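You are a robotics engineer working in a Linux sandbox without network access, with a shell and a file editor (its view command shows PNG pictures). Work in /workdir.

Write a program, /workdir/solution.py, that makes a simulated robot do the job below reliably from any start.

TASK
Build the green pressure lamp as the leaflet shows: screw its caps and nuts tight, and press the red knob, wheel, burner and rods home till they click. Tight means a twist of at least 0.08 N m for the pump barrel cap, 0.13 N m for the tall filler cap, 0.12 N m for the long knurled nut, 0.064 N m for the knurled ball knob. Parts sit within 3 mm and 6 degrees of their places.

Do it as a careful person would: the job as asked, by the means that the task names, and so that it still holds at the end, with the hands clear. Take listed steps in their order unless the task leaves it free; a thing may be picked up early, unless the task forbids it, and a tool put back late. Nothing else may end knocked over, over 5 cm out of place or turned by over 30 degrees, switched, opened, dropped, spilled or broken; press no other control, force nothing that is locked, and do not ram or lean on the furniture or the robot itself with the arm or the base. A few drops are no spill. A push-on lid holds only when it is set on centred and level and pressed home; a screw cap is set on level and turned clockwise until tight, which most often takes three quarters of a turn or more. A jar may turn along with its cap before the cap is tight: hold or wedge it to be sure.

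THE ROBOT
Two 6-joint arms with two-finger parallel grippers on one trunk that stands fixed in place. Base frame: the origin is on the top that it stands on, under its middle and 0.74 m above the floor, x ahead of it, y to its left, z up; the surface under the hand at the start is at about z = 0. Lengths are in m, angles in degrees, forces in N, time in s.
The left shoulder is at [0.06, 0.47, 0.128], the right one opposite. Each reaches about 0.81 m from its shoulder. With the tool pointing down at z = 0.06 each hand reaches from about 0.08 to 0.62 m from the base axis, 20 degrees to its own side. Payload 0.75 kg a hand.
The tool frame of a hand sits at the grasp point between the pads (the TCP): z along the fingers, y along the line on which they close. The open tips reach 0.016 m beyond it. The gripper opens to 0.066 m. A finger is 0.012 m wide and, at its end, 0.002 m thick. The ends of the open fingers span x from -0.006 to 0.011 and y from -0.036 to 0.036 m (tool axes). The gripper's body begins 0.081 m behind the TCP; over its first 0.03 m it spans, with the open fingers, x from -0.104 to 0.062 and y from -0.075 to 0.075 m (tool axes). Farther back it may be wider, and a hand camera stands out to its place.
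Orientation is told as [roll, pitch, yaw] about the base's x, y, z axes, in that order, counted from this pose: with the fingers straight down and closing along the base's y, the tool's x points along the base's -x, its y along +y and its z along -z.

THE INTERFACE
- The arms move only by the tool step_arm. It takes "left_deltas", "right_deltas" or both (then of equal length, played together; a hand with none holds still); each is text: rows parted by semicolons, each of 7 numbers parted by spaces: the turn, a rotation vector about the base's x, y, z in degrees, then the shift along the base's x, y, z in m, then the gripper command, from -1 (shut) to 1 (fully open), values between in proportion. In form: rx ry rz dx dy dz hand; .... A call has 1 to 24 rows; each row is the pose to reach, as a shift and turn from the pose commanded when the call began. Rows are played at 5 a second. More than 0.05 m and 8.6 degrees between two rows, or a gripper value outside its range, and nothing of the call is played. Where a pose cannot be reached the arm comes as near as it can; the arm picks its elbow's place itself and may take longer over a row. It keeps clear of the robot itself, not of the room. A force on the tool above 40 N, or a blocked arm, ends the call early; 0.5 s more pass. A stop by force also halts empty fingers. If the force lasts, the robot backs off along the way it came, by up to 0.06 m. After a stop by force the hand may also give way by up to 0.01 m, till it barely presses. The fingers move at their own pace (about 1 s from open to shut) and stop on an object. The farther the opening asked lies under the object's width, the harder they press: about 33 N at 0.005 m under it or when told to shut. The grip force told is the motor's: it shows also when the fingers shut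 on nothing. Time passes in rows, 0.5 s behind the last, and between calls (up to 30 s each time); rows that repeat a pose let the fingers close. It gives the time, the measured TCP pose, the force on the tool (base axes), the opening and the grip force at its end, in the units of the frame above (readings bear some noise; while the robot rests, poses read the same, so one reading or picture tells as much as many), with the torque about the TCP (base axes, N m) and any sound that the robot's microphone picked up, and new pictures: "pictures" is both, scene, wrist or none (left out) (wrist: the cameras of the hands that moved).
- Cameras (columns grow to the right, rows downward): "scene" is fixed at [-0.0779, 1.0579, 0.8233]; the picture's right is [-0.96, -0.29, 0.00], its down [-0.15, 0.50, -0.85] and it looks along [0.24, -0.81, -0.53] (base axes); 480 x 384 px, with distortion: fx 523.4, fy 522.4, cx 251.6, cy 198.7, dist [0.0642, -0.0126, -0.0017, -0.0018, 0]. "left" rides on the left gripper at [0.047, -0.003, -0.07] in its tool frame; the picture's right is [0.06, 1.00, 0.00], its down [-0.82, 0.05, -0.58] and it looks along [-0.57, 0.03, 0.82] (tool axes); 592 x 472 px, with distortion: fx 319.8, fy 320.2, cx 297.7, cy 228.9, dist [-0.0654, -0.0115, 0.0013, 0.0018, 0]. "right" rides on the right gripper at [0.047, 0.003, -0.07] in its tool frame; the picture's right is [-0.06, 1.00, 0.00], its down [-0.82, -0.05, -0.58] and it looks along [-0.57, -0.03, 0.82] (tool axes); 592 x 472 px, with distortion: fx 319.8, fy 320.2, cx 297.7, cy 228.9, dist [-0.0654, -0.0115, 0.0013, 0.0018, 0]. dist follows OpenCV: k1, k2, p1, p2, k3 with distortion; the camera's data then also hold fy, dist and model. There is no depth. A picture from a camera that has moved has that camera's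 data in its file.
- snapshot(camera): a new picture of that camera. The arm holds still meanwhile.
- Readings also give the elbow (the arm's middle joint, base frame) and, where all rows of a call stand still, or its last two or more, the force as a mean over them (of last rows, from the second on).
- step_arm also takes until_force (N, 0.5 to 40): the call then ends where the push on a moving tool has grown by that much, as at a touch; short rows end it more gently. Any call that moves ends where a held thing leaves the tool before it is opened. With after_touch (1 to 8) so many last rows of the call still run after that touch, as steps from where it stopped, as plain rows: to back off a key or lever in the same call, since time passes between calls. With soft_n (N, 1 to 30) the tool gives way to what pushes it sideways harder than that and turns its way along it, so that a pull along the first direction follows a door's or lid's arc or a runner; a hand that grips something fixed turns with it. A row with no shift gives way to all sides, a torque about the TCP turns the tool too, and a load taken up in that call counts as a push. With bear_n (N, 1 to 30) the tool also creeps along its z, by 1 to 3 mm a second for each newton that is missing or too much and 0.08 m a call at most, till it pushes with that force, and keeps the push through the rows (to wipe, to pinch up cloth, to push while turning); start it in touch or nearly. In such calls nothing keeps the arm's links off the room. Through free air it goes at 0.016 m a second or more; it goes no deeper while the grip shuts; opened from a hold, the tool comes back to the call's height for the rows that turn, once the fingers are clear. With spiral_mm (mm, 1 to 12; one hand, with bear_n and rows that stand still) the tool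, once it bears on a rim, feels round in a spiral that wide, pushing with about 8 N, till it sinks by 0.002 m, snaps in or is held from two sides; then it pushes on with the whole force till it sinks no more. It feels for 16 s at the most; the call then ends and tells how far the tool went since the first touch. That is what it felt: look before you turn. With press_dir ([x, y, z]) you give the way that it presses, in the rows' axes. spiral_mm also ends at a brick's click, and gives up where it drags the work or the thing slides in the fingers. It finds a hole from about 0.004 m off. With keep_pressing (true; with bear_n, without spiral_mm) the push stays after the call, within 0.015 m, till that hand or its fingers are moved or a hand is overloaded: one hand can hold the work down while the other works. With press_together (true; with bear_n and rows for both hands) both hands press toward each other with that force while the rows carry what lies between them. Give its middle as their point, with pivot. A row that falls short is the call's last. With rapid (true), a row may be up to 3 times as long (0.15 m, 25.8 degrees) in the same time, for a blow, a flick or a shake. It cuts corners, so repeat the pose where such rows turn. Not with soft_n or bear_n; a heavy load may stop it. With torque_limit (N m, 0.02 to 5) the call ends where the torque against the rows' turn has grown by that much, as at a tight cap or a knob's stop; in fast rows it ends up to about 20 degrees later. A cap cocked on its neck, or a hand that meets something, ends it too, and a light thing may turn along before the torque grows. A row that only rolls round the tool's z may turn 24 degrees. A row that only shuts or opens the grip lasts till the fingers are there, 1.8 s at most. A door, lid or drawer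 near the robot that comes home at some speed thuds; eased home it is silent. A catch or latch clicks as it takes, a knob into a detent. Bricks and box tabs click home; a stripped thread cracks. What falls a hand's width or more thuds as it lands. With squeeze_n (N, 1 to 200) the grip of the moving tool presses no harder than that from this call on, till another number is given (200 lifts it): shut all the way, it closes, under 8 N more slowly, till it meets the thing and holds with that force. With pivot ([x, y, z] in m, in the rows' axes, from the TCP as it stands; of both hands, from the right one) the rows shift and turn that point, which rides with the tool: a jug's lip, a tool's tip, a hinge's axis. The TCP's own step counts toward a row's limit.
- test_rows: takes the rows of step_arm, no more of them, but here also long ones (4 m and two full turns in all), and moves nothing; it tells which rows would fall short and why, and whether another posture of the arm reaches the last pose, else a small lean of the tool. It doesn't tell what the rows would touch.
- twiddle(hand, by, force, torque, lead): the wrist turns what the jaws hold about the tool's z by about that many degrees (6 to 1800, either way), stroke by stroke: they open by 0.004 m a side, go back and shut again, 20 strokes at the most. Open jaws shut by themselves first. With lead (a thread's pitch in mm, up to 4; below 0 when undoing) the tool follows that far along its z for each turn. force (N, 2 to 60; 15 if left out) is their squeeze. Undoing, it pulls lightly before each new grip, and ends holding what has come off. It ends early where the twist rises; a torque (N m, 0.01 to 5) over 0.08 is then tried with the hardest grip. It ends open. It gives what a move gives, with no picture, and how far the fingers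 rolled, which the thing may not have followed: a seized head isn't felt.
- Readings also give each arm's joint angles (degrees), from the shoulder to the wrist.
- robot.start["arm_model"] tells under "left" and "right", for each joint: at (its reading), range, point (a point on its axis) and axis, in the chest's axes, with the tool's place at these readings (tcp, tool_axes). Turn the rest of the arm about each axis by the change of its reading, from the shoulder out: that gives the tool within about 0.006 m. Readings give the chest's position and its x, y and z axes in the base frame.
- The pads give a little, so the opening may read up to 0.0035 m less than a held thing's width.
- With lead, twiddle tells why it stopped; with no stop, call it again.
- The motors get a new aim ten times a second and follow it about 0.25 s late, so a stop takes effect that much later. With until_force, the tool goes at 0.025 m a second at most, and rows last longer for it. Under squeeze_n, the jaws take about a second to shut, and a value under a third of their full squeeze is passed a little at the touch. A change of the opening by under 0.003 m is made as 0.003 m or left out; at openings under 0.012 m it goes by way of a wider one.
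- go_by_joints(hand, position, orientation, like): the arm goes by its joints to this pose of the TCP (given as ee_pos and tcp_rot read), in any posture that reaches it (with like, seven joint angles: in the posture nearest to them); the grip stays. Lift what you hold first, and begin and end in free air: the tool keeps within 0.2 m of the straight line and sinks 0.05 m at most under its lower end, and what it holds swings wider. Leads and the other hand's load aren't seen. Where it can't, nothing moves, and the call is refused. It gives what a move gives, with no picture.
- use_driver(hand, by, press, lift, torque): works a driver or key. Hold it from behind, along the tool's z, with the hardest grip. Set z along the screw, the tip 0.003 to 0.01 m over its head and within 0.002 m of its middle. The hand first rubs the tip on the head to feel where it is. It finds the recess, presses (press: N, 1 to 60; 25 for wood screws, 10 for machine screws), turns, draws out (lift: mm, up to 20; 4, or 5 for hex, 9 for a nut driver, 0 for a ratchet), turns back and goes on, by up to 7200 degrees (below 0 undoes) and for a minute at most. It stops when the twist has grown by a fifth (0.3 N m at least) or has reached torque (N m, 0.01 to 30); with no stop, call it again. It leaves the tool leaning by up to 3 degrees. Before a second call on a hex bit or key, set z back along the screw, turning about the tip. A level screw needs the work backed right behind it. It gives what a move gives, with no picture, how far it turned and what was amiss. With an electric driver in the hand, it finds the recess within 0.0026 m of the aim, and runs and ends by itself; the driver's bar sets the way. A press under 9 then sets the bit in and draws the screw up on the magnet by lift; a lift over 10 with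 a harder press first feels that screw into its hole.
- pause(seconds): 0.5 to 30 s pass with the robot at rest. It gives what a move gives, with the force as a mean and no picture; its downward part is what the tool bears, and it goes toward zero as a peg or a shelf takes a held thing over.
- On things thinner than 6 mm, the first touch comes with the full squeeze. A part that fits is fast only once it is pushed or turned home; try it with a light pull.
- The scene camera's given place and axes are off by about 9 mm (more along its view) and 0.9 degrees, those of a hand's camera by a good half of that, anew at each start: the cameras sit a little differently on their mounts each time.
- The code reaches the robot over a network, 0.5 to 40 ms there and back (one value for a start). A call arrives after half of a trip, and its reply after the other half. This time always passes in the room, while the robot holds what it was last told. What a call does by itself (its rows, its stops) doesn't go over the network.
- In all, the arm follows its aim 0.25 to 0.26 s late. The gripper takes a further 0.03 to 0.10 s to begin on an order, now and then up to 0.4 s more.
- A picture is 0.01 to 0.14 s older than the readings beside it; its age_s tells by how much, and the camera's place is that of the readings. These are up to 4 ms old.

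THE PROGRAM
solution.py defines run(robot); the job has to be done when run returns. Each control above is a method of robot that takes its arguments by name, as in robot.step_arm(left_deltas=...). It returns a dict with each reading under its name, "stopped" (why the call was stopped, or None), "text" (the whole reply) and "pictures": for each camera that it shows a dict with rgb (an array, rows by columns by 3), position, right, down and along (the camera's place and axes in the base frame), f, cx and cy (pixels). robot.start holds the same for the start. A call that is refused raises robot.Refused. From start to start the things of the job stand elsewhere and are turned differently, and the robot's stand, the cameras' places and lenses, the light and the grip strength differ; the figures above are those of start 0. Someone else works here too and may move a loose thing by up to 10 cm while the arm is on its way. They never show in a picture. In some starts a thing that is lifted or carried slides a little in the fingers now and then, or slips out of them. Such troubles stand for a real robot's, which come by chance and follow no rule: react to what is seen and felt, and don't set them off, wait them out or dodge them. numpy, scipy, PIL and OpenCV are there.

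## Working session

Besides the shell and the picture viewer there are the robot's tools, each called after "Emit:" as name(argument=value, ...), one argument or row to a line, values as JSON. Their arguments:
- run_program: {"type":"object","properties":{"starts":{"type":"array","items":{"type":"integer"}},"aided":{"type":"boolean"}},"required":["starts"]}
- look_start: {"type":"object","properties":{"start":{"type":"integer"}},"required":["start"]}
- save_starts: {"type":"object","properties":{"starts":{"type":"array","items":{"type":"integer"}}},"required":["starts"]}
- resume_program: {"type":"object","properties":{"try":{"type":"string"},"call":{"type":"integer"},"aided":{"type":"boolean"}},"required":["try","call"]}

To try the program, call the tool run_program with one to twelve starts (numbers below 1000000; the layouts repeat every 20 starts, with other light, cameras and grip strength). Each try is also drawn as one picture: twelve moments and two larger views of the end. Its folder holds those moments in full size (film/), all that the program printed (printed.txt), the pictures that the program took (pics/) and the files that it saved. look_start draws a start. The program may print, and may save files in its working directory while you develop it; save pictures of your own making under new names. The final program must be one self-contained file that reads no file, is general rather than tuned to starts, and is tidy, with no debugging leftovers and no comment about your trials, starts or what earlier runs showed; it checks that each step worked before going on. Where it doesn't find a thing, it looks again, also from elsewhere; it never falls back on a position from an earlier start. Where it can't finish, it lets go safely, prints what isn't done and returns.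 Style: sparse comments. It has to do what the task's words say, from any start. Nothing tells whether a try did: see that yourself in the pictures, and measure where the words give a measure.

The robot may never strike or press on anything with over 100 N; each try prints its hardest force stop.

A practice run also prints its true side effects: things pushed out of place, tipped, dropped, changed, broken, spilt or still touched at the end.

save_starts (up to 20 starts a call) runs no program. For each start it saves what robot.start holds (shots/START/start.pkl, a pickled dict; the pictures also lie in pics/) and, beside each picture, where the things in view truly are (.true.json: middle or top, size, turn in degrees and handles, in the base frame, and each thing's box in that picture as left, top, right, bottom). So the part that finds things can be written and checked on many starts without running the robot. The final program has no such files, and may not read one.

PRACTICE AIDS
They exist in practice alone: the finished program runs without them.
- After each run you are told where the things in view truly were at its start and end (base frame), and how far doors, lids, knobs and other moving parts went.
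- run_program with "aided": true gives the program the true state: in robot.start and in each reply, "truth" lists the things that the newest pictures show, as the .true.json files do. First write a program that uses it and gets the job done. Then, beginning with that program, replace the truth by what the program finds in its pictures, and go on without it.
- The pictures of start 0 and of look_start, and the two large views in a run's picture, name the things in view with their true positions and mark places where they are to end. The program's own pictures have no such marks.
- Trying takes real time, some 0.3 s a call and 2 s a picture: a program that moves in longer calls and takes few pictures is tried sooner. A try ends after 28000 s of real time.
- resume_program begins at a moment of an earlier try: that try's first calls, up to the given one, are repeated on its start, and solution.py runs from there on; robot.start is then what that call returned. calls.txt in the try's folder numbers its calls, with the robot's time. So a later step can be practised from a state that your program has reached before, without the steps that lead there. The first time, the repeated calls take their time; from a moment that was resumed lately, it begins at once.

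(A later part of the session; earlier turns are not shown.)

```bash
cd /workdir/dev; cat p6_find.py p8_survey.py
```

```text
# ---------------------------------------------------------------- finding things

class Chart:
    """A picture made ready for searching: undistorted maps of edges by direction, of colours and of what is hidden."""

    HALF = np.array([330, 264])
    COARSE = 4

    def __init__(self, view, known):
        self.view = view
        grid = np.stack(np.meshgrid(*[np.arange(-h, h, dtype=np.float32) for h in self.HALF]), -1)
        rgb = view.sample(view.rgb, grid)
        coarse = grid[2::self.COARSE, 2::self.COARSE]
        depth, stuff, _ = (v.reshape(coarse.shape[:2]) for v in cast(known + view.hands, view.T[:3, 3], view.rays(coarse.reshape(-1, 2))))
        blind = cv2.dilate((np.isin(stuff, (FINGER, BODY)) | ~view.within(coarse)).astype(np.uint8), np.ones((3, 3)))
        self.depth = np.pad(np.where(blind, 0, depth)[1:-1, 1:-1], 1)
        tones = rgb @ OPPONENT.T
        gx, gy = (cv2.Sobel(tones, -1, *d) / 4 for d in ((1, 0), (0, 1)))
        xx, xy, yy = (gx * gx).sum(2), (gx * gy).sum(2), (gy * gy).sum(2)
        power = (xx + yy) / (2 * cv2.blur(tones[..., 0], (5, 5)) + 80) ** 2
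        strength, angle = power / (power + 0.06 ** 2), np.arctan2(2 * xy, xx - yy)
        self.edges = []
        for a in np.arange(8) * np.pi / 4:
            edge = cv2.dilate(strength * np.maximum(np.cos(angle - np.float32(a)), 0) ** 2, np.ones((3, 3)))
            self.edges.append((100 * (cv2.blur(edge, (3, 3)) - 0.5 * cv2.blur(edge, (21, 21)))).astype(np.int8))
        self.edges = np.array(self.edges)
        tones = view.tones(cv2.blur(rgb, (3, 3)))
        self.colours = np.array([(100 * evidence(stuff, tones)).astype(np.int8) for stuff in range(ANY + 1)])

    def at(self, uv):
        u, v = (np.clip(uv[..., k] + self.HALF[k] + 0.5, 0, 2 * self.HALF[k] - 1).astype(np.int32) for k in (0, 1))
        return v, u

    def tint(self, stuff, P):
        """The evidence for the stuff at the points, 0 where they cannot be seen."""
        v, u = self.at(self.view.project(P))
        seen = self.depth[v // self.COARSE, u // self.COARSE] > norm(P - self.view.T[:3, 3], axis=-1) - 12 * MM
        return self.colours[stuff, v, u] * seen / 100

    def scores(self, thing, shifts, step=6.0, inset=2.5):
        """For each shift of the thing: the sums of edge and of colour evidence, and the number of points seen."""
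        view = self.view
        edges = Edges(view, [thing], [thing], step, whole=True)
        P = edges.P.astype(np.float32) + shifts[:, None].astype(np.float32)
        uv = view.project(P)
        v, u = self.at(uv)
        seen = self.depth[v // self.COARSE, u // self.COARSE] > norm(P - view.T[:3, 3], axis=2) - 12 * MM
        way = np.round(np.arctan2(*edges.normal.T[::-1]) / (np.pi / 8)).astype(int) % 8
        colour = 0
        for side, stuff, other in zip((-inset, inset), edges.stuff, edges.stuff[::-1]):
            there = self.at(uv + side * edges.normal)
            colour = colour + np.where(stuff == GREY, -0.5 * np.maximum(self.colours[(other, *there)], 0),
                                       self.colours[(stuff, *there)])
        return np.array([(self.edges[way, v, u] * seen).sum(1) / 100, (colour * seen).sum(1) / 100, seen.sum(1)])


def square(half, pitch):
    s = np.arange(-half, half + pitch / 2, pitch) * MM
    return np.array([(x, y, 0) for x in s for y in s])


def lock(world, view, half):
    """Finds the tank within half millimetres of where it is thought to be, and the board from there."""
    tank, arm = world.things['tank'], view.arm
    chart, shifts = Chart(view, []), square(half, 4)
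    _, colour, seen = chart.scores(tank, shifts, 14.0, 7.0)
    shift = shifts[np.argmax(colour / (seen + 60))]
    middle = tank.T[:3, 3] + 0.06 * Z
    g = view.slopes((middle + shift)[None])[0]
    H = np.c_[g, np.cross(middle + shift, g)] @ -arm.camera_sway(len(world.P))
    world.update(H, g @ shift, 7 ** 2 * np.eye(2))


def polish(thing, views, known, S):
    """Fits one part to several pictures; returns the share of its edges that matched, and their number."""
    start, hits = thing.local, np.zeros(0)
    for reach in (9, 4, 3):
        seen = [(view, Edges(view, [thing], [thing, *known, *view.hands], 3.5)) for view in views]
        seen = [(view, edges) for view, edges in seen if len(edges.P)]
        if not seen:
            return 0.0, 0
        centre = apply(thing.T, thing.cloud.mean(0))
        J = np.vstack([np.c_[e.push, np.cross(e.P - centre, e.push)] for _, e in seen])
        offsets, merit = (np.vstack(v) for v in zip(*[crossings(view, e, reach) for view, e in seen]))
        L = lever(centre - thing.T[:3, 3])
        z0 = np.linalg.solve(L, gap(thing.local, start))
        d, _, _, hits = match(J, offsets, merit, S, z0, explore(J, offsets, merit, S, reach) if reach > 4 else np.zeros(6))
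        thing.local = nudge(thing.local, L @ d)
    return hits.mean(), len(hits)


def attitudes(part, fallen):
    """The turns in which a part may stand, or lie."""
    if part.name == 'burner':
        return [rot(Z * yaw) @ rot(Y * 72 * DEG) @ rot(Z * roll * DEG) for yaw in np.arange(40) * 9 * DEG
                for roll in ((150, 180, 210, 0, 45, 90, 270, 315) if fallen else (150, 180, 210))]
    radius, height = np.ptp(part.cloud, axis=0)[1:] / (2, 1)
    n = int(np.clip(height / (0.8 * MM), 24, 60))
    lying = [rot(Z * yaw) @ rot(Y * 90 * DEG) for yaw in np.arange(n) * 2 * np.pi / n]
    if not fallen:
        return lying[:n // 2] if part.name == 'nut' else [np.eye(3)]
    standing = [rot(Z * yaw * DEG) @ R for R in (np.eye(3), rot(X * np.pi))[:2 - (part.name in REVERSIBLE)]
                for yaw in (range(0, 360, 30) if len(part.shapes) > 1 else (0,))]
    return standing * int(height < 5 * radius) + lying * int(height > 0.85 * radius and part.name != 'hood')


def candidates(part, charts, known, zone, fallen, extra=()):
    """The poses in the zone (two corners) that best explain the pictures, as (share, number, pose)."""
    low, high = np.array(zone, float) * MM
    counts = np.ceil((high - low) / 0.11).astype(int)
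    size, clutter = (high - low) / counts, cKDTree(np.vstack([apply(t.T, t.cloud) for t in known[1:]]))
    grid = np.array(list(itertools.product(*[np.arange(-s / 2, s / 2 + 2 * MM, 3 * MM) for s in size], [0.0])))
    stuff, rough = part.shapes[0].stuff[-2 if part.name == 'hood' else 2], []
    for tile in np.ndindex(*counts):
        centre = np.r_[low + (np.array(tile) + 0.5) * size, 0]
        level, sky = floor(centre + grid), centre + 30 * Z
        top = np.maximum(30 - cast(known, sky, unit(grid - 30 * Z))[0], 0)
        ground = np.r_[(grid + level[:, None] * Z)[top < 0.06], (grid + top[:, None] * Z)[(top > 0.06) & fallen]]
        for R in attitudes(part, fallen):
            centre[2] = ((part.middle - part.cloud) @ R[2]).max()
            shifts = ground[clutter.query(centre + ground, distance_upper_bound=5 * MM)[0] > 5 * MM]
            if stuff in (BRASS, GREEN, RED, DARK):
                marks = (centre + shifts)[:, None] + min(4 * MM, centre[2] / 3) * np.array([X, -X, Y, -Y])
                shifts = shifts[sum(chart.tint(stuff, marks).mean(1) for chart in charts) > 0.3]
            if len(shifts):
                thing = part.at(frame(centre - R @ part.middle, R))
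                edge, colour, seen = sum(chart.scores(thing, shifts) for chart in charts)
                score = (edge + 0.25 * colour) / (seen + 0.3 * seen.max() + 20)
                for _ in range(3):
                    k = score.argmax()
                    rough.append((score[k], centre + shifts[k], shifted(thing.local, shifts[k])))
                    score[norm(shifts - shifts[k], axis=1) < 15 * MM] = -9
    chosen = []
    for score, place, T in sorted(rough, key=lambda r: -r[0]):
        near = [other for at, other in chosen if norm(place - at) < 10 * MM]
        new = all(T[:3, 2] @ other[:3, 2] < 0.8 for other in near) and len(near) < 1 + 2 * fallen
        if len(chosen) < 5 + 9 * fallen and score > 0 and new:
            chosen.append((place, T))
    loose = spread([3, 3, 2 + 2 * fallen], 10 if part.name == 'burner' else [3 + 3 * fallen, 3 + 3 * fallen, 8])
    ghosts = [part.at(T) for T in (*extra, *[T for _, T in chosen])]
    return [(*polish(ghost, [chart.view for chart in charts], known, loose), ghost.local) for ghost in ghosts]


def enough(part):
    """The share of a part's edges that has to match. Any straight edge looks much like a thin part that lies."""
    if part.name in LARGE:
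        return 0.33 if part.name == 'burner' else 0.45
    return 0.55 if part.sizes.max() > 30 * MM and abs(part.T[2, 2]) < 0.3 else 0.45


def find(world, zones, views, fallen=False, extra=()):
    """Enters the parts that the pictures show in their zones; the best match has first claim to a spot."""
    known, options = list(world.things.values()), []
    charts = [Chart(view, known) for view in views if view.placed]
    for name, zone in zones.items() if charts else ():
        middle = np.r_[np.mean(zone, 0) * MM, 0]
        near = sorted(charts, key=lambda chart: norm(chart.view.T[:3, 3] + 0.2 * chart.view.T[:3, 2] - middle))
        likely = [*extra, HOMES[name]] if name in HOMES else extra
        for share, count, T in candidates(world.kit[name], near[:4 if name in LARGE or fallen else 9], known, zone,
                                          fallen, likely):
            merit = share * count / (count + 6) - enough(world.kit[name].at(T))
            options.append((merit + 0.015 * (T[2, 2] - 1) * fallen, name, T))
    say('  find', ' '.join('%s %.2f %s' % (name, merit, pose(T)) for merit, name, T in sorted(options, key=lambda o: -o[0])[:3]))  #D
    for merit, name, T in sorted(options, key=lambda option: -option[0]):
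        others = cKDTree(np.vstack([apply(t.T, t.cloud) for t in world.things.values()][1:]))
        crowded = (others.query(apply(T, world.kit[name].outline))[0] < 3 * MM).mean() > (0.5 if fallen else 0.2)
        if merit > 0 and name not in world.things and not crowded:
            world.put(name, T, spread(1, 3))


def track(views, part, near, far):
    """Fits one part to pictures. It is taken to have moved far only where that explains them clearly better.
    Returns whether it was seen."""
    world, need = views[0].arm.world, enough(part)
    before = world.save()
    best, most = before, max(need - 0.15, 0.26)
    for cov, handicap in ((near, 0.0), (0.2 * far, 0.08), (far, 0.13)):
        world.load(before)
        world.blur(part, cov)
        share = world.fit(views, world.stack(part)) - handicap
        if share > most:
            best, most = world.save(), share
        if most > need + 0.15:
            break
    world.load(best)
    return best is not before


# ---------------------------------------------------------------- looking round

SURVEY = [('left', (-30, 170), -30, 65), ('left', (0, 260), -80, 55), ('left', (-150, -40), -80, 55),
          ('right', (-140, -110), 70, 65), ('right', (-160, -240), 100, 70), ('right', (-20, -150), 100, 65),
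          ('right', (40, -160), 30, 62), ('right', (110, -300), 0, 58), ('right', (-30, -320), 20, 70),
          ('right', (-50, -320), -40, 60), ('right', (40, -350), -50, 65)]


def look(arm):
    """Takes a picture and places it by what stands firm."""
    view = arm.world.snap(arm)
    view.placed = arm.world.register(view)
    return view


def get_bearings(world):
    tank, views = world.put('tank', spot(0, 0, BOARD_TOP), spread([0.7, 0.7, 0.1], [0.1, 0.1, 1])), []
    for arm, side in ((world.left, 1), (world.right, -1)):
        for way, slope in ((-60, 55), (-40, 62), (-80, 50), (-55, 68)):
            aim(arm, np.array([0, 0.04 * side, 0.06]), way * side, slope, 0.3)
            view = world.snap(arm)
            any(world.fit([view], arm.fingers, 0.6, spread(0.3, 0.3)) > 0.6 for _ in range(3))
            before = world.save()
            lock(world, view, 100)
            if world.register(view, [world.board, tank], 0.47):
                views.append(view)
                arm.wood = view.wood
                break
            world.load(before)
        else:
            raise Trouble('the tank is not to be seen')
    return views


def survey(world):
    """Finds the board, both arms' errors and the parts."""
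    views = get_bearings(world)
    for name, T in HOMES.items():
        if name not in ZONES:
            world.put(name, T, spread([0.7, 0.7, 0.1], [0.5, 0.5, 1]))
    for side, at, way, slope in SURVEY:
        arm = getattr(world, side)
        aim(arm, np.r_[at, 15] * MM, way, slope, 0.3)
        views.append(look(arm))
    for _ in range(2):
        find(world, {name: zone for name, zone in ZONES.items() if name not in world.things}, views)


def by_nearness(world, point):
    return sorted(world.arms, key=lambda arm: norm(arm.base[:2, 3] - point[:2]))


def seek(world, step):
    """Looks for a part on the lamp if it was lost there, then under where it was seen last, and then ever farther off."""
    name, seat, views = step.name, step.place.pose(world), []
    last = world.last_seen.get(name, frame(np.r_[np.mean(ZONES.get(name, np.zeros((2, 2))), 0) * MM, 0]))
    start = last[:2, 3] / MM
    tiles = sorted(itertools.product((-220, -20, 110), range(-400, 401, 200)), key=lambda at: norm(at - start))
    stops = [(np.r_[start, 15], 130, [last]), *[(np.r_[at, 15], 110, []) for at in tiles]]
    if norm(start - seat[:2, 3] / MM) < 40:
        stops.insert(0, (apply(seat, world.kit[name].middle) / MM, 55,
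                         [last, *[shifted(seat, h * Z) for h in np.arange(0, step.place.lift(world), 7 * MM)]]))
    for at, half, likely in stops:
        for turn in (-50, 50, 0):
            for arm in by_nearness(world, at * MM):
                out = at * MM - arm.base[:3, 3]
                with contextlib.suppress(Trouble):
                    aim(arm, at * MM, np.arctan2(out[1], out[0]) / DEG + turn, 62 if at[2] < 50 else 45, 0.28)
                    views.append(look(arm))
                    break
        find(world, {name: np.minimum(at[:2] + [[-half], [half]], (200, 520))}, views[-6:], True, likely)
        with contextlib.suppress(Trouble):
            if name in world.things:
                return inspect(world, world.things[name])
    world.last_seen[name] = last
    raise Trouble(f'the {name} is nowhere to be seen')


def wide_hole(view, part, known, height):
    """The evidence that the nut's end at this height has the wide hole, not the narrow one; 0 where it is unseen."""
    P = apply(part.T, [r * MM * heading(a) + height * Z for r in (4.7, 8.2) for a in np.arange(12) * np.pi / 6])
    eye, uv = view.T[:3, 3], view.project(P)
    seen = view.within(uv) & (cast([part, *known, *view.hands], eye, unit(P - eye))[0] > norm(P - eye, axis=1) - 0.5 * MM)
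    inner, outer = view.tones(view.sample(view.rgb, uv[None])[0])[:, 0].reshape(2, -1)
    return (unit(eye - P[0]) @ part.T[:3, 2]) ** 2 * (ramp(outer - inner, 0.1, 0.6) * seen.reshape(2, -1).all(0)).mean()


def which_way(part, views, known):
    """Fits a part to the pictures, also end over end, and the ball every way round.
    Gives the best pose, its match and whether it is clearly the best."""
    R, middle = part.T[:3, :3], apply(part.T, part.middle)
    turns = attitudes(part, True) if part.name == 'ball' else [R, R @ rot(X * np.pi)][:2 - (part.name in LARGE)]
    ghosts = [part.at(frame(middle - R @ part.middle, R)) for R in turns]
    shares, counts = np.array([polish(ghost, views, known, spread(2, 5)) for ghost in ghosts]).T
    axes = np.array([ghost.T[:3, 2] for ghost in ghosts])
    merits = (shares - 0.3) * counts / max(counts.mean(), 1) + 0.03 * axes[:, 2]
    if part.name == 'nut':
        merits += [sum(wide_hole(view, ghost, known, 0) - wide_hole(view, ghost, known, 2 * part.middle[2])
                       for view in views) for ghost in ghosts]
    k = merits.argmax()
    lead = merits[k] - merits[axes @ axes[k] < 0.7].max(initial=-9)
    say('  inspect', part.name, shares[:2], counts[:2], merits[:2], 'best %.2f lead %.2f' % (shares[k], lead), pose(ghosts[k].T))  #D
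    return ghosts[k].T, shares.max(), lead >= {'nut': 0.5, 'ball': 0.06}.get(part.name, 0)


def inspect(world, part):
    """Looks closely at a part from two sides or more, and makes out which end is which."""
    views, axis, known = [], part.T[:3, 2], [t for t in world.things.values() if t is not part]
    points = apply(part.T, part.cloud)
    part.local = shifted(part.local, max((floor(points) - points[:, 2]).max(), 0) * Z)
    middle, outline = apply(part.T, part.middle), apply(part.T, part.outline)

    def suits(i):
        eye = middle - far[i] * lines[i]
        return (cast(known, eye, unit(outline - eye))[0] > norm(outline - eye, axis=1) - 2 * MM).mean() > clear

    for clear, arm in itertools.product((0.85, 0.85, 0.5, 0.1), by_nearness(world, middle)):
        Q, lines, far, roll = sights(arm, middle, np.array([0.13, 0.18, 0.24]) + part.sizes.max(), (28, 40, 52, 64))
        cost = 4 * np.abs(np.abs(lines @ axis) - 0.72) + 6 * far + 0.2 * np.abs(roll)
        for view in views:
            cost += 5 * np.maximum(lines @ unit(middle - view.T[:3, 3]) - 0.6, 0)
        with contextlib.suppress(Trouble):
            visit(arm, Q, cost, suits)
            views.append(look(arm))
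        T, share, certain = which_way(part, views, known)
        if len(views) > 1 and (certain or share < enough(part) - 0.08):
            break
    if share < enough(part) - 0.08:
        world.lose(part)
        raise Trouble(f'the {part.name} is not where it was')
    host = world.things['tank'] if middle[2] > 0.07 else world.board
    if len(part.shapes) == 1 and abs(T[2, 2]) < 0.9:
        T = T @ spot(0, 0, 0, np.arctan2(T[2, 1], T[2, 0]) / DEG)
    world.put(part.name, inv(host.T) @ T, spread(0.7, 1.5), host).firm = True
```

```bash
cd /workdir/dev; cat p7_plan.py p3_view.py
```

```text
# ---------------------------------------------------------------- planning

LEAFLET = np.array([(0.255 + 0.65 * z, y, z) for y in np.arange(-0.2, 0.221, 0.03) for z in np.arange(0, 0.25, 0.03)])
HAND_CLOUD = np.vstack([hull.cloud(15 * MM) for hull in HAND])
STRAIN = np.array([1.0, 1.0, 0.8, 0.5, 0.4, 0.25])
REST = np.array([-20, -15, 75, 0, 105, 0]) * DEG
WIDE = 15 * MM


def floor(P):
    """The height of the board, of the table, or of the clutter that may lie at the board's ends."""
    x, y = P[..., 0], np.abs(P[..., 1])
    return np.where(y > 0.45, 0.08, np.where((np.abs(x - 0.03) < 0.162) & (y < 0.413), BOARD_TOP * MM, 0))


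def strain(Q):
    """How near the joints are to their limits, from 0 upward; infinite beyond them."""
    room = np.nan_to_num(np.minimum(Q - LIMITS[0], LIMITS[1] - Q), nan=-1)
    stretch = 5 * np.exp(-np.abs(Q[..., 2] - LIMITS[0, 2]) / (13 * DEG))
    return np.where(room.min(-1) > 0, np.exp(-np.abs(room) / (10 * DEG)).sum(-1) + stretch, np.inf)


def between(A, B, pitch=4 * MM):
    """Poses along the straight line from A to B."""
    d = gap(B, A)
    return np.array([nudge(A, d * s) for s in np.linspace(0, 1, 2 + int(max(norm(d[:3]), 0.1 * norm(d[3:])) / pitch))])


class Room:
    """What one arm has to keep clear of, as points with radii."""

    def __init__(self, arm, skip=(), close=(), postures=()):
        """The things in close may be come near to; postures are those that the other arm is going to take."""
        self.arm, other, world = arm, arm.other, arm.world
        foot = apply(arm.base, -arm.shoulder)
        groups = [(LEAFLET, 0.02), (np.linspace(foot, foot + 0.7 * Z, 24), 0.055)]
        groups += [(apply(a.base, np.linspace(-0.1 * Z, 0 * Z, 6)), 0.082) for a in (arm, other)]
        groups += [(apply(t.T, t.cloud), 0) for t in world.things.values() if t not in (*skip, *close, arm.held)]
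        groups += [(apply(step.place.pose(world), world.kit[step.name].cloud), 0) for step in STEPS
                   if step.name in world.last_seen and step.name not in world.things]
        for q in [other.q] * (other not in skip) + [q for q in postures if np.isfinite(q).all()]:
            T, joints = other.posed(q)
            groups += [(apply(T, HAND_CLOUD), 0.01), *[(apply(T @ t.local, t.cloud[::2]), 0.003) for t in other.fingers],
                       (np.linspace(joints[1:3], joints[2:4], 12).reshape(-1, 3), 0.055)]
        self.strict = sum(len(points) for points, _ in groups)
        groups += [(apply(t.T, t.cloud), 0) for t in close]
        self.points = np.vstack([points for points, _ in groups]).astype(np.float32)
        self.radii = np.concatenate([np.full(len(points), radius) for points, radius in groups])
        self.tree = cKDTree(self.points)

    def margins(self, Q, opening, load=None):
        """How far the hand and its load (points in the tool's axes) stay clear at each posture."""
        margins = np.full(len(Q), -1.0)
        valid = np.flatnonzero(np.isfinite(strain(Q)))
        for k in np.array_split(valid, len(valid) // 24 + 1) if len(valid) else ():
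            margins[k] = self.measure(*self.arm.posed(Q[k]), opening, load)
        return margins

    def measure(self, T, joints, opening, load):
        t, R = T[:, None, :3, 3], T[:, :3, :3]
        corners = np.vstack([h.corners for h in HAND] +
                            [h.corners + side * Y * opening / 2 for side in (-1, 1) for h in FINGERS[side]])
        corners = corners @ R.swapaxes(1, 2) + t
        out = corners[..., 2] - floor(corners)
        out[:, -32:] += 4 * MM * (out[:, -32:] > 1.2 * MM) * (self.strict < len(self.points))
        out = np.minimum(out.min(1), 0.04)
        out = np.minimum.reduce([out, joints[:, 2, 1] + 0.53, joints[:, 3, 2] - 0.07, 0.21 - joints[:, 3, 0]])
        near = np.flatnonzero(((self.points > corners.min((0, 1)) - 0.08) & (self.points < corners.max((0, 1)) + 0.08)).all(1))
        local = (self.points[near] - t.astype(np.float32)) @ R.astype(np.float32)
        local[..., 1] = np.abs(local[..., 1])
        pose, k = np.nonzero((np.abs(local + np.float32([0.02, 0, 0.11])) < np.float32([0.15, 0.13, 0.17])).all(2))
        p, k = local[pose, k], near[k]
        far = np.minimum.reduce([(hull.planes[:, :3] @ (p - shift).T + hull.planes[:, 3:]).max(0) - spare
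                                 for hulls, shift, spare in ((HAND, 0, 3 * MM), (FINGERS[1], Y * opening / 2, 0))
                                 for hull in hulls]) - self.radii[k]
        np.minimum.at(out, pose, far + 5 * MM * (k >= self.strict) * (far > 0.7 * MM))
        links = np.linspace(joints[:, 2], joints[:, 3], 6, axis=1)
        groups = [(links, 0.045)] + ([] if load is None else [(load @ R.swapaxes(1, 2) + t, 0)])
        for points, radius in groups:
            far, k = self.tree.query(points, distance_upper_bound=radius + 0.05)
            far = np.minimum(far - self.radii[k % len(self.radii)], points[..., 2] - floor(points))
            out = np.minimum(out, far.min(1) - radius)
        return out

    def route(self, goal, opening):
        """A clear joint path from where the arm is: two random trees grow until they meet, then corners are cut."""
        arm = self.arm
        load = None if arm.held is None else apply(arm.held.local, arm.held.outline)
        ends = np.array([arm.q, goal]).clip(LIMITS[0] + 1e-3, LIMITS[1] - 1e-3)
        tight, tips = np.maximum(self.margins(ends, opening, load), -10 * MM), arm.posed(ends)[0][:, :3, 3]
        if not (np.abs(ends[1] - goal).max() < 3 * DEG and tight[1] > -1 * MM):
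            raise Trouble(f'the {arm.side} arm has no room where it is to go')

        def leg(a, b):
            """The straight way from a toward b, as far as it is clear; near the ends it may be as tight as they are."""
            Q = np.linspace(a, b, 2 + int(norm((b - a) * [0.7, 0.7, 0.5, 0.3, 0.3, 0.12]) / 0.008))
            away = norm(arm.posed(Q)[0][:, None, :3, 3] - tips, axis=2)
            need = np.minimum((tight - 1.5 * MM + 0.25 * np.maximum(away - 2 * np.abs(tight), 0)).min(1), WIDE)
            for k in range(1, len(Q), 12):
                blocked = np.flatnonzero(self.margins(Q[k:k + 12], opening, load) < need[k:k + 12])
                if len(blocked):
                    return Q[:max(k + blocked[0] - 1, 1)]
            return Q

        def grow(tree, target):
            branch = min(tree, key=lambda branch: norm((branch[-1] - target) * STRAIN))
            tree.append(np.r_[branch, leg(branch[-1], target)[1:]])
            return tree[-1][-1]

        trees = [[q[None]] for q in ends]
        for n, target in enumerate([ends[1], *self.samples(ends, 500)]):
            target = grow(trees[n % 2], target)
            if np.allclose(grow(trees[1 - n % 2], target), target):
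                break
        else:
            raise Trouble(f'the {arm.side} arm finds no clear way')
        path = np.r_[trees[0][-1], trees[1][-1][-2::-1]]
        for _ in range(40 * (n > 0)):
            i, j = np.sort(RANDOM.integers(-5, len(path) + 5, 2).clip(0, len(path) - 1))
            cut = leg(path[i], path[j])
            if np.allclose(cut[-1], path[j]) and len(cut) <= j - i:
                path = np.r_[path[:i], cut, path[j + 1:]]
        return path

    def samples(self, ends, count):
        """Random postures between and round the ends, ever more widely strewn."""
        wild = np.linspace(0.4, 1.5, count)[:, None]
        Q = ends[0] + RANDOM.uniform(-0.5, 1.5, (count, 1)).clip(0, 1) * (ends[1] - ends[0])
        T = self.arm.posed(Q)[0]
        T[:, :3, 3] += wild * (RANDOM.normal((0, 0, 0.1), 0.08, (count, 3)) - 0.05 * T[:, :3, 2])
        moved = self.arm.solve(T)
        Q = Q + wild * RANDOM.normal([0, -20, -5, 0, 0, 0], [20, 15, 15, 8, 15, 15], Q.shape) * DEG
        Q = np.where(np.isfinite(strain(moved))[:, None] & (RANDOM.random((count, 1)) < 0.7), moved, Q)
        return Q[np.isfinite(strain(Q))]


def travel(arm, goal, opening=None):
    """Goes to a posture through free air."""
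    if opening is not None and opening < arm.opening - 5 * MM:
        arm.grip(opening)
    path = Room(arm).route(goal, max(arm.opening, opening or 0))
    path[0] = arm.q
    if opening is not None:
        arm.hand = 2 * opening / OPEN - 1
    if not arm.follow(path, 30 * MM if arm.held is None else 24 * MM, True):
        raise Trouble(f'the {arm.side} arm was stopped on its way')
    if not arm.sure and Room(arm).margins(arm.q[None], arm.opening)[0] > 12 * MM:
        arm.anchor()


def park(arm):
    travel(arm, REST * [1 if arm.side == 'left' else -1, 1, 1, 1, 1, 1], OPEN)


def line(arm, goal, stride=15 * MM):
    """Moves the tool straight to a pose."""
    Q = arm.solve(between(arm.T, goal))
    if not np.isfinite(Q).all() or np.abs(np.diff(Q, axis=0)).max() > 20 * DEG:
        raise Trouble(f'the {arm.side} arm cannot reach that far')
    if not arm.follow(Q - Q[0] + arm.q, stride):
        raise Trouble(f'the {arm.side} arm was stopped')


def withdraw(arm):
    """Draws the open hand out from between the parts, upward or back along the fingers."""
    room, back, choices = Room(arm), -arm.T[:3, 2], []
    for way, length in itertools.product((Z, unit(Z + back), back), (0.03, 0.045, 0.06, 0.08)):
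        goal = shifted(arm.T, way * length)
        margins = room.margins(arm.solve(between(arm.T, goal)), arm.opening)
        choices.append((min(margins[-1], WIDE) + 5 * min(margins.min() - margins[0], 0) - 0.03 * length, goal))
    line(arm, max(choices, key=lambda choice: choice[0])[1])


def creep(arm, goal, point):
    """One small move to the goal, minding most where a point of the tool gets to, and sparing joints that would
    have to turn back. Returns whether there was anything to gain."""
    weight = 1 / np.r_[0.15 * MM, 0.15 * MM, 0.5 * MM, 0.4 * DEG, 0.4 * DEG, 0.4 * DEG]
    e = weight * gap(goal @ frame(point), arm.T @ frame(point))
    J = weight[:, None] * lever(-arm.T[:3, :3] @ point) @ np.kron(np.eye(2), arm.base[:3, :3]) @ arm.J
    least, best = e @ e - 3, None
    for free in np.array(list(itertools.product((0, 1), repeat=6))[1:]):
        dq = np.linalg.solve((J * free).T @ (J * free) + np.eye(6) / DEG ** 2, (J * free).T @ e)
        cost = norm(J @ dq - e) ** 2 + free @ ((np.sign(dq) != arm.slack) * [2, 30, 15, 2, 3, 1] + 0.2)
        if cost < least:
            least, best = cost, dq
    say('     creep', e / weight / np.r_[[MM] * 3, [DEG] * 3], None if best is None else best / DEG, arm.slack, arm.force)  #D
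    if best is not None and not arm.follow(np.array([arm.q, arm.q + best]), 4 * MM):
        raise Trouble(f'the {arm.side} arm was stopped')
    return best is not None


def above(arm, goal, point):
    return apply(arm.T, point)[2] - apply(goal, point)[2]


def steer(arm, goal, point, steps=4, spare=1.2 * MM):
    """Creeps to the goal; the tool may stay under it by spare."""
    for _ in range(steps):
        height = above(arm, goal, point)
        if not creep(arm, shifted(goal, np.clip(height, -spare, 0) * Z), point):
            break


def lower(arm, goal, point):
    """Creeps down the upright line to the goal, or until the tool meets something; returns how far it fell short."""
    calm = max(arm.force[2], 3.0)
    for _ in range(60):
        height = above(arm, goal, point)
        stride = min(height, 2.5 * MM) if height < 9 * MM else min(height - 6.5 * MM, 10 * MM)
        if height < 0.7 * MM or not creep(arm, shifted(goal, (height - stride) * Z), point):
            break
        if height - above(arm, goal, point) > 0.7 * stride:
            calm = min(max(arm.force[2], 2.0), calm + 1.5)
        if arm.force[2] > calm + 6:
            break
    return above(arm, goal, point)


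def sights(arm, target, distances, slopes):
    """Postures from which the camera sees the target clear of the fingers, with each one's line of sight."""
    grid = itertools.product(np.arange(0, 360, 15.0), slopes, (0, -35, 35, -70, 70, -110, 110), distances)
    way, slope, roll, far = (np.array(list(grid)) * [DEG, DEG, DEG, 1]).T
    V = spins(Z, way) @ spins(Y, np.pi / 2 + slope)
    R = V @ spins(Z, roll) @ rot(Y * 17 * DEG)
    Q = arm.solve(frames(target - far[:, None] * V[:, :, 2] - R @ arm.mount[:3, 3], R))
    k = np.isfinite(strain(Q))
    return Q[k], V[k, :, 2], far[k], roll[k]


def visit(arm, Q, cost, suits=None):
    """Goes to the cheapest of the postures Q that is clear and suits."""
    room = Room(arm)
    order = np.argsort(cost + 0.6 * strain(Q) + 0.15 * norm((Q - arm.q) * STRAIN, axis=1))[:1200]
    for k in np.array_split(order, len(order) // 24 + 1):
        for i in k[room.margins(Q[k], OPEN) > WIDE + 8 * MM]:
            if suits is None or suits(i):
                return travel(arm, Q[i], OPEN)
    raise Trouble(f'the {arm.side} arm finds no place to look from')


def aim(arm, target, way, slope, far):
    """Points the camera at the target, as nearly as it can along that heading and slope (degrees)."""
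    Q, lines, distance, roll = sights(arm, target, far * np.array([0.85, 1, 1.2]), slope + np.array([-24, -12, 0, 10]))
    wish = heading(way * DEG) * np.cos(slope * DEG) - Z * np.sin(slope * DEG)
    visit(arm, Q, 2 * norm(lines - wish, axis=1) + 2 * np.abs(distance / far - 1) + 0.3 * np.abs(roll))

# ---------------------------------------------------------------- pictures

class Thing:
    """A rigid body. Its pose is kept in the frame of what carries it: the board, a part or a hand."""

    def __init__(self, name, shapes, local=None, parent=None):
        self.name, self.shapes, self.parent, self.slot = name, shapes, parent, None
        self.local, self.firm = np.eye(4) if local is None else local, True
        self.middles = np.array([s.middle for s in shapes])
        self.sizes = np.array([s.size for s in shapes])
        self.cloud = np.vstack([s.cloud(5 * MM) for s in shapes])
        self.middle = (self.cloud.min(0) + self.cloud.max(0)) / 2 * Z
        self.outline = self.cloud[np.unique(np.round(self.cloud / (9 * MM)), axis=0, return_index=True)[1]]

    @property
    def T(self):
        return self.local if self.parent is None else self.parent.T @ self.local

    def at(self, T):
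        """A copy that stands free at the pose T."""
        twin = copy.copy(self)
        twin.local, twin.parent, twin.slot = T, None, None
        return twin

    def state(self):
        return self.local

    def correct(self, state, d):
        self.local = nudge(state, d)

    def sway(self, n):
        """How the thing moves in the board's frame as the filter's n numbers change."""
        A = np.zeros((6, n)) if self.parent is None else self.parent.sway(n)
        if self.slot is not None:
            A[:, self.slot] = carry(np.eye(4) if self.parent is None else self.parent.T) @ lever(self.local[:3, 3])
        return A


def cast(things, eye, rays, through=(GLASS,)):
    """Distance, stuff and owner of what each ray meets first."""
    depth, stuff, owner = np.full(len(rays), np.inf), np.full(len(rays), GREY), np.full(len(rays), -1)
    for i, thing in enumerate(things):
        T = thing.T
        o, d = apply(inv(T), eye), rays @ T[:3, :3]
        to = thing.middles - o
        along = to @ d.T
        near = ((to * to).sum(1) - thing.sizes ** 2)[:, None] < along * np.maximum(along, 0)
        for shape, mask in zip(thing.shapes, near):
            k = np.flatnonzero(mask)
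            if len(k) and shape.stuff[0] not in through:
                t, m = shape.hit(o, d[k])
                front = t < depth[k]
                depth[k[front]], stuff[k[front]], owner[k[front]] = t[front], m[front], i
    return depth, stuff, owner


def ramp(value, no, yes):
    return np.clip((value - no) * (2 / (yes - no)) - 1, -1, 1)


def evidence(stuff, tone):
    """From -1 to 1, how well tones (light, red and blue, against those of the board) suit the stuff."""
    light, red, blue = np.moveaxis(tone, -1, 0)
    if stuff == GREEN:
        return ramp(red, -0.25, -0.42)
    if stuff == BRASS:
        shine = np.minimum.reduce([ramp(light, 0, 0.2), ramp(red, -0.03, -0.09), ramp(blue + 1.2 * red, 0.1, -0.15)])
        return np.minimum(np.maximum(ramp(blue, -0.1, -0.27), shine), ramp(red, -0.75, -0.5))
    if stuff == RED:
        return ramp(red, 0.3, 0.55)
    if stuff in (DARK, FINGER):
        return np.minimum.reduce([ramp(light, -0.45, -0.75), ramp(blue, 0.03, 0.18), ramp(np.abs(red), 0.5, 0.35)])
    if stuff == WHITE:
        return np.minimum(ramp(light, -0.3, 0), ramp(blue, 0.1, 0.27))
    if stuff == MATT:
        return np.minimum(ramp(light, -1.1, -0.8), ramp(blue, 0.08, 0.24))
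    if stuff == HOLE:
        return ramp(light, -0.7, -1.3)
    return np.zeros_like(light)


class View:
    """One picture. Points in it are given in ideal pixels: undistorted, from the optical axis."""

    def __init__(self, picture, T, wood):
        self.T = T
        self.f, self.fy = picture['f'], picture.get('fy', picture['f'])
        self.centre = picture['cx'], picture['cy']
        self.dist = np.array(picture.get('dist', np.zeros(5)), float).tolist()
        self.rgb = cv2.GaussianBlur(np.asarray(picture['rgb'], np.float32), (0, 0), 0.6)
        self.wood = np.zeros(3, np.float32)
        tones = self.tones(self.rgb[::4, ::4]).reshape(-1, 3)
        tones = tones[(np.abs(tones - wood) < (0.5, 0.12, 0.13)).all(1)]
        self.wood = np.float32(wood) if len(tones) < 500 else np.median(tones, 0)

    def tones(self, rgb):
        return np.log(rgb + 6) @ np.float32([[1 / 3, 1, 0], [1 / 3, -1, -1], [1 / 3, 0, 1]]) - self.wood

    def pixels(self, uv):
        x, y = (np.asarray(uv[..., k] / self.f, np.float32).clip(-1.3, 1.3) for k in (0, 1))
        k1, k2, p1, p2, k3 = self.dist
        s = x * x + y * y
        radial = 1 + s * (k1 + s * (k2 + s * k3))
        return (self.centre[0] + self.f * (x * radial + 2 * p1 * x * y + p2 * (s + 2 * x * x)),
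                self.centre[1] + self.fy * (y * radial + 2 * p2 * x * y + p1 * (s + 2 * y * y)))

    def sample(self, image, uv):
        return cv2.remap(image, *self.pixels(uv), cv2.INTER_LINEAR, borderMode=cv2.BORDER_REPLICATE)

    def within(self, uv, margin=4):
        u, v = self.pixels(uv)
        h, w = self.rgb.shape[:2]
        return (u > margin) & (u < w - 1 - margin) & (v > margin) & (v < h - 1 - margin)

    def project(self, P):
        c = (P - self.T[:3, 3]) @ self.T[:3, :3]
        return self.f * c[..., :2] / np.maximum(c[..., 2:], 1e-4)

    def rays(self, uv):
        return unit(np.c_[uv, np.full(len(uv), self.f)]) @ self.T[:3, :3].T

    def slopes(self, P):
        """How the pixels of the points change as the points move: (n, 2, 3)."""
        c = (P - self.T[:3, 3]) @ self.T[:3, :3]
        J = np.zeros((len(P), 2, 3))
        J[:, 0, 0] = J[:, 1, 1] = 1
        J[:, :, 2] = -c[:, :2] / c[:, 2:]
        return self.f / c[:, 2, None, None] * J @ self.T[:3, :3].T


class Edges:
    """The points of the things' edges that a view should show, with the stuff on their two sides."""

    def __init__(self, view, things, scene, step=5.0, whole=False):
        eye = view.T[:3, 3]
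        P, ways, owner, kind = [np.zeros((0, 3))], [np.zeros((0, 3))], [[]], [[]]
        self.source = []
        for i, thing in enumerate(things):
            T = thing.T
            local, to = apply(inv(T), eye), apply(T, thing.middles) - eye
            far = norm(to, axis=1)
            for shape, d, ahead in zip(thing.shapes, far, to @ view.T[:3, 2]):
                if whole or ahead + shape.size > 0.6 * (d - shape.size):
                    tags, way = shape.edges(local, step * max(d, 0.06) / view.f)
                    self.source.append((thing, shape, tags))
                    P.append(apply(T, shape.points(tags)))
                    ways.append(way @ T[:3, :3].T)
                    owner.append(np.full(len(tags), i))
                    kind.append(np.full(len(tags), shape.stuff[0]))
        P, ways, owner, kind = np.vstack(P), np.vstack(ways), np.concatenate(owner), np.concatenate(kind)
        k = np.flatnonzero((whole | view.within(view.project(P))) & ((P - eye) @ view.T[:3, 2] > 0.02))
        k = k[cast(scene, eye, unit(P[k] - eye))[0] > norm(P[k] - eye, axis=1) - 0.8 * MM]
        uv, tangent = view.project(P[k]), unit(np.einsum('nij,nj->ni', view.slopes(P[k]), ways[k]))
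        normal = tangent[:, ::-1] * [1, -1]
        depth, stuff, _ = (v.reshape(2, -1) for v in cast(scene, eye, view.rays(np.r_[uv - 1.6 * normal, uv + 1.6 * normal])))
        keep = ((stuff == FINGER).any(0) == (kind[k] == FINGER)) & ~np.isin(stuff, (FINGER, DARK, BODY)).all(0)
        self.index = k[keep]
        self.P, self.owner = P[self.index], owner[self.index].astype(int)
        self.uv, self.normal, self.stuff = uv[keep], normal[keep], stuff[:, keep]
        self.push = np.einsum('ni,nij->nj', self.normal, view.slopes(self.P))


OPPONENT = np.array([[0.33, 0.34, 0.33], [1.1, -1.1, 0], [0.5, 0.5, -1.0]], np.float32)


def crossings(view, edges, reach, count=3):
    """Offsets along the normals at which the picture has edges, and how well each suits."""
    s = np.arange(-reach - 2, reach + 3.0)
    rgb = view.sample(view.rgb, edges.uv[:, None] + s[:, None] * edges.normal[:, None])
    line, tones = rgb @ OPPONENT.T, view.tones(rgb)
    step = norm(line[:, 2:] - line[:, :-2], axis=2)
    a, b, c = step[:, :-2], step[:, 1:-1], step[:, 2:]
    contrast = b / (line[:, :-4, 0] + line[:, 4:, 0] + 80)
    merit = ((b >= a) & (b > c)) * contrast ** 2 / (contrast ** 2 + 0.06 ** 2)
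    for stuff in set(edges.stuff.ravel()) & {GREEN, BRASS, RED, DARK, FINGER, MATT}:
        for own, other, near, far in ((0, 1, np.s_[:-4], np.s_[4:]), (1, 0, np.s_[4:], np.s_[:-4])):
            k = np.flatnonzero(edges.stuff[own] == stuff)
            suits = evidence(stuff, tones[k])
            alone = np.isin(edges.stuff[other, k], (GREY, WOOD))[:, None]
            merit[k] *= (1 + 0.75 * np.minimum(suits[:, near], 0)) * (1 - 0.5 * alone * np.maximum(suits[:, far], 0))
    offset = s[2:-2] + 0.5 * (a - c) / np.minimum(a - 2 * b + c, -1e-6)
    best = np.argsort(-merit * (1 - 0.5 * np.abs(s[2:-2]) / reach), 1)[:, :count]
    merit = np.take_along_axis(merit, best, 1)
    return np.where(merit > 0, np.take_along_axis(offset, best, 1), 0), merit
```

```bash
cd /workdir/dev; cat p0_head.py p2_models.py
```

```text
"""Builds the green pressure lamp with two arms, guided by their hand cameras."""
import contextlib
import copy
import itertools

import cv2
import numpy as np
from scipy.linalg import block_diag
from scipy.spatial import ConvexHull, cKDTree
from scipy.spatial.transform import Rotation

cv2.setNumThreads(1)
MM = 1e-3
DEG = np.pi / 180
X, Y, Z = np.eye(3)
norm = np.linalg.norm


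class Trouble(Exception):
    """A step went wrong; it may be tried again."""


# ---------------------------------------------------------------- poses (4 x 4, metres and radians)

def rot(v):
    return cv2.Rodrigues(np.asarray(v, float))[0]


def rotvec(R):
    return Rotation.from_matrix(R).as_rotvec()


def frame(t=(0, 0, 0), R=None):
    T = np.eye(4)
    T[:3, 3] = t
    if R is not None:
        T[:3, :3] = R
    return T


def spot(x, y, z, yaw=0.0):
    """A level pose, from millimetres and degrees."""
    return frame(np.array([x, y, z]) * MM, rot(Z * yaw * DEG))


def inv(T):
    return frame(-T[:3, :3].T @ T[:3, 3], T[:3, :3].T)


def apply(T, P):
    return np.asarray(P) @ T[:3, :3].T + T[:3, 3]


def nudge(T, d):
    """T shifted by d[:3] and turned about its own origin by d[3:], in the outer axes."""
    return frame(T[:3, 3] + d[:3], rot(d[3:]) @ T[:3, :3])


def gap(A, B):
    """The nudge that takes B to A."""
    return np.r_[A[:3, 3] - B[:3, 3], rotvec(A[:3, :3] @ B[:3, :3].T)]


def shifted(T, v):
    return frame(T[:3, 3] + v, T[:3, :3])


def unit(v):
    return v / np.maximum(norm(v, axis=-1, keepdims=True), 1e-12)


def heading(angle):
    return np.array([np.cos(angle), np.sin(angle), 0.0])


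def swing(a, b):
    """The shortest rotation from direction a to direction b."""
    c = np.cross(a, b)
    return rot(unit(c) * np.arctan2(norm(c), a @ b))


def wrap(a, period=2 * np.pi):
    return (a + period / 2) % period - period / 2


def lever(p):
    """Turns a nudge about the point p into the same nudge about the origin."""
    L = np.eye(6)
    L[:3, 3:] = np.cross(np.eye(3), p)
    return L


def carry(T):
    """Turns a nudge in the frame T, about its origin, into one in the outer frame."""
    return lever(T[:3, 3]) @ np.kron(np.eye(2), T[:3, :3])


def spread(shift, turn):
    """A covariance, from deviations in millimetres and degrees."""
    return np.diag(np.r_[np.ones(3) * shift * MM, np.ones(3) * turn * DEG] ** 2)



# ---------------------------------------------------------------- the kit
# The board's frame: z = 0 on the table, the tank's seat at x = y = 0. A part's frame sits at its foot.

BOARD_TOP = 12.0
BOSSES = [(sx * $bo_d, sy * $bo_d) for sx, sy in ((1, -1), (-1, -1), (1, 1), (-1, 1))]
ROD_RACK = [(4, 385), (-29, 340), (-62, 385), (-95, 340)]
BURNER_RACK, STRAINER_RACK, PEG = (-5, -170), (-10, -375), (-85, -130)


def tube(outer, inner, top, x, y):
    return Lathe(BRASS, [(outer, 56), (outer, top), (inner, top, HOLE), (0, top)], (x, y, 0))


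def can(stuff, radius, height, hole=0.0):
    return [Lathe(stuff, [(0, 0), (radius, 0), (radius, height), *[(hole, height, HOLE)] * (hole > 0), (0, height)])]


def bore(stuff, radius, height, x, y):
    return Lathe(stuff, [(radius, height), (radius, 0)], (x, y, 0))


SHAPES = {
    'board': [box(WOOD, $bx, 0, 11.5, BOARD_TOP, $bl, $bw),
              *holder(*BURNER_RACK, $bb_r), *holder(-10, -255, $gb_r), *holder(-10, -315, $pb_r),
              *holder(*STRAINER_RACK, $sb_r), *[shape for at in ROD_RACK for shape in holder(*at, $rb_r)],
              Lathe(BLOCK, [($peg_r, 12), ($peg_r, $peg_z), (0, $peg_z)], (*PEG, 0)),
              *[box(BLOCK, *$cl_d * heading(a * DEG)[:2], 12, $cl_z, $cl_w, $cl_l, a) for a in (0, $cl_a, -$cl_a)],
              *[box(BLOCK, x, y + side * apart, 12, 22, length, $rail_w) for side in (-1, 1) for x, y, apart, length
                in ((110, 330, $rail_y, $rail_l), (110, 175, $rail_py, $rail_pl), (-55, 262, $rail_by, $rail_bl))]],
    'tank': [Lathe(GREEN, [($tR, 0), ($tR, $tz1), ($tR2, $tz2), ($tR3, $tz3), ($sR, $tz4), ($sR, $sz), (0, $sz)]),
             tube($ct_R, $ct_r, $ct_z, 0, 0), tube($st_R, $st_r, $st_z, -27, 0),
             tube($fn_R, $fn_r, $fn_z, 0, 58), tube($pn_R, $pn_r, $pn_z, 0, -58),
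             Lathe(BRASS, [($v_R, 56), ($v_R, $v_z), ($v_r, $v_z, STEEL), ($v_r, $v_z2), (0, $v_z2)], (-58, 0, 0))],
    'plunger': [Lathe(ANY, [(0, 0), ($pg_R, 0), ($pg_R, $pg_c), ($pg_r, $pg_c, STEEL), ($pg_r, $pg_z0, BRASS),
                            ($pg_F, $pg_z0), ($pg_F, $pg_z1), ($pg_r, $pg_z1, STEEL), ($pg_r, $pg_h), (0, $pg_h)])],
    'pump cap': can(BRASS, $pc_R, $pc_h, $pc_r),
    'knob': can(RED, $rk_R, $rk_h),
    'strainer': [Lathe(BRASS, [(0, 0), ($sn_b, 0), ($sn_b, $sn_z), ($sn_R, $sn_z), ($sn_R, $sn_h),
                               ($sn_r, $sn_h, ANY), (0, $sn_h)])],
    'wheel': can(DARK, $wh_R, $wh_h),
    'filler cap': can(BRASS, $fc_R, $fc_h),
    'collar': [Lathe(ANY, [($co_r, 0), ($co_R, 0), ($co_R, $co_h, STEEL), ($co_r, $co_h, ANY), ($co_r, 0)])],
    'plate': [Lathe(MATT, [($pl_c, 0), ($pl_R, 0), ($pl_R, $pl_t), ($pl_Ro, $pl_t), ($pl_Ro, $pl_h), ($pl_Ri, $pl_h),
                            ($pl_Ri, $pl_t), ($pl_c, $pl_t), ($pl_c, 0)], holes=[(-27, 0, $pl_s)]),
              bore(MATT, $pl_s, $pl_t, -27, 0),
              *[Lathe(MATT, [($bo_R, $pl_t), ($bo_R, $bo_h), ($bo_r, $bo_h, ANY), (0, $bo_h)], (*at, 0))
                for at in BOSSES]],
    'baffle': [Lathe(BRASS, [($bf_Ri, 0), ($bf_R, 0), ($bf_R, $bf_t), ($bf_Ro, $bf_z2), ($bf_Ro, $bf_h),
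                             ($bf_Ri, $bf_h), ($bf_Ri, 0)], holes=[(-27, 0, $bf_s)]),
               bore(BRASS, $bf_s, $bf_z3, -27, 0)],
    'generator': [Lathe(BRASS, [(0, 0), ($ge_r, 0), ($ge_r, $ge_z0), ($ge_R, $ge_z0), ($ge_R, $ge_z1), ($ge_r, $ge_z1),
                                ($ge_r, $ge_z2), ($ge_t, $ge_h), (0, $ge_h)])],
    'nut': [Lathe(BRASS, [(0, 0, HOLE), ($nu_b, 0, BRASS), ($nu_R, 0), ($nu_R, $nu_h), ($nu_r, $nu_h, HOLE), (0, $nu_h)])],
    'burner': [Lathe(BRASS, [(0, 0), ($bu_r0, 0), ($bu_r0, $bu_z0), ($bu_R, $bu_z0), ($bu_R, $bu_z1), ($bu_r, $bu_z1),
                             ($bu_r, $bu_zb + 2)]),
               Lathe(STEEL, [($bu_sr, $bu_zt - 2), ($bu_sr, $bu_h), (0, $bu_h)]),
               box(BRASS, $bu_x, 0, $bu_zb, $bu_zt, $bu_l, $bu_w),
               Lathe(BRASS, [(0, -$bu_ce), ($bu_cr, -$bu_ce), ($bu_cr, $bu_ce), (0, $bu_ce)], (0, 0, $bu_cz), Y),
               Lathe(BRASS, [(0, $bu_sz), ($bu_sR, $bu_sz), ($bu_sR, $bu_zb + 1)], (-27, 0, 0)),
               *[Lathe(WHITE, [(0, $bu_m0), (5, $bu_m1), ($bu_m2, $bu_m3), ($bu_mr, 56), ($bu_m4, 69), ($bu_m5, 75),
                               ($bu_cr, $bu_m6, BRASS), ($bu_cr, $bu_cz)], (0, side * $bu_cy, 0)) for side in (-1, 1)]],
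    'rod': [Lathe(STEEL, [(0, 0), ($ro_r, 0), ($ro_r, $ro_zc), ($ro_R, $ro_z0), ($ro_R, $ro_z1), ($ro_r2, $ro_z1),
                          ($ro_r2, $ro_z2), ($ro_t, $ro_h), (0, $ro_h)])],
    'globe': [Lathe(GLASS, [($gl_r, 0), ($gl_R, 0), ($gl_R, $gl_h), ($gl_r, $gl_h), ($gl_r, 0)])],
    'ring': [Lathe(MATT, [($rg_Ri, 0), ($rg_R, 0), ($rg_R, $rg_t), ($rg_Ro, $rg_t), ($rg_Ro, $rg_h), ($rg_Ri, $rg_h),
                           ($rg_Ri, 0)], holes=[(*at, $rg_r) for at in BOSSES]),
             *[bore(MATT, $rg_r, $rg_t, *at) for at in BOSSES]],
    'hood': [Lathe(GREEN, [(0, 0), ($hd_f, 0), ($hd_f, $hd_z0), ($hd_R, $hd_z0), ($hd_R, $hd_z1), ($hd_r1, $hd_z2), ($hd_r1, $hd_z3),
                           ($hd_r2, $hd_z3), ($hd_r2, $hd_z4), ($hd_r3, $hd_h), ($hd_r, $hd_h, HOLE), (0, $hd_h)])],
    'ball': [Lathe(BRASS, [(0, 0, HOLE), (3, 0, BRASS), ($ba_b, 0), ($ba_b, $ba_z0), ($ba_R0, $ba_z1), ($ba_R, $ba_z2), ($ba_R, $ba_z3),
                           ($ba_r, $ba_z4), (0, $ba_h)])],
}
PARTS = ('plunger', 'pump cap', 'knob', 'strainer', 'wheel', 'filler cap', 'collar', 'plate', 'baffle', 'generator',
         'nut', 'burner', 'rod 1', 'rod 2', 'rod 3', 'rod 4', 'globe', 'ring', 'hood', 'ball')
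REVERSIBLE = ('collar', 'globe')
LARGE = ('collar', 'plate', 'baffle', 'burner', 'globe', 'ring', 'hood')
HOMES = {'plate': spot(110, 175, 22), 'ring': spot(110, 330, 22), 'baffle': spot(-55, 262, 22),
         'generator': spot(-10, -255, 16), 'plunger': spot(-10, -315, 12), 'strainer': spot(*STRAINER_RACK, 14),
         'burner': spot(*BURNER_RACK, 15), **{f'rod {k + 1}': spot(*at, 12) for k, at in enumerate(ROD_RACK)}}
ZONES = {'collar': ((-140, 110), (30, 220)), 'globe': ((60, -240), (180, -20)), 'hood': ((60, -400), (180, -280)),
         'burner': ((-70, -215), (40, -105)),
         **dict.fromkeys(('pump cap', 'knob', 'strainer', 'wheel', 'filler cap', 'nut', 'ball'), ((-235, -410), (120, 20)))}


def finger(side):
    """One finger in the tool's axes, as if shut: its blade, and the shoulder and carriage behind that."""
    blade = [($f_xf, $f_y0, $f_z), ($f_xb, $f_y0, $f_z), ($f_xf, $f_t, $f_z), ($f_xb, $f_t, $f_z),
             ($f_xf2, $f_yb, -40), ($f_xf2, $f_yo, -40), ($f_xb2, $f_yb, -40), ($f_xb2, $f_yo, -40)]
    shoulder = itertools.product((-24, $f_sx), (7, $f_sy), ($f_sz, -82))
    return [Hull(FINGER, np.array(blade) * [1, side, 1]), Hull(FINGER, np.array(list(shoulder)) * [1, side, 1])]


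FINGERS = {side: finger(side) for side in (-1, 1)}
HAND = [box(BODY, 0, 0, -112, -72, 50, 152), box(BODY, -64, 0, -150, -80, 82, 50),
        box(BODY, 44, 0, -98, -66, 38, 26), box(BODY, 0, 0, -235, -112, 66, 66)]
FOREARM = [box(BODY, 0, 0, -30, 320, 56, 70)]
```

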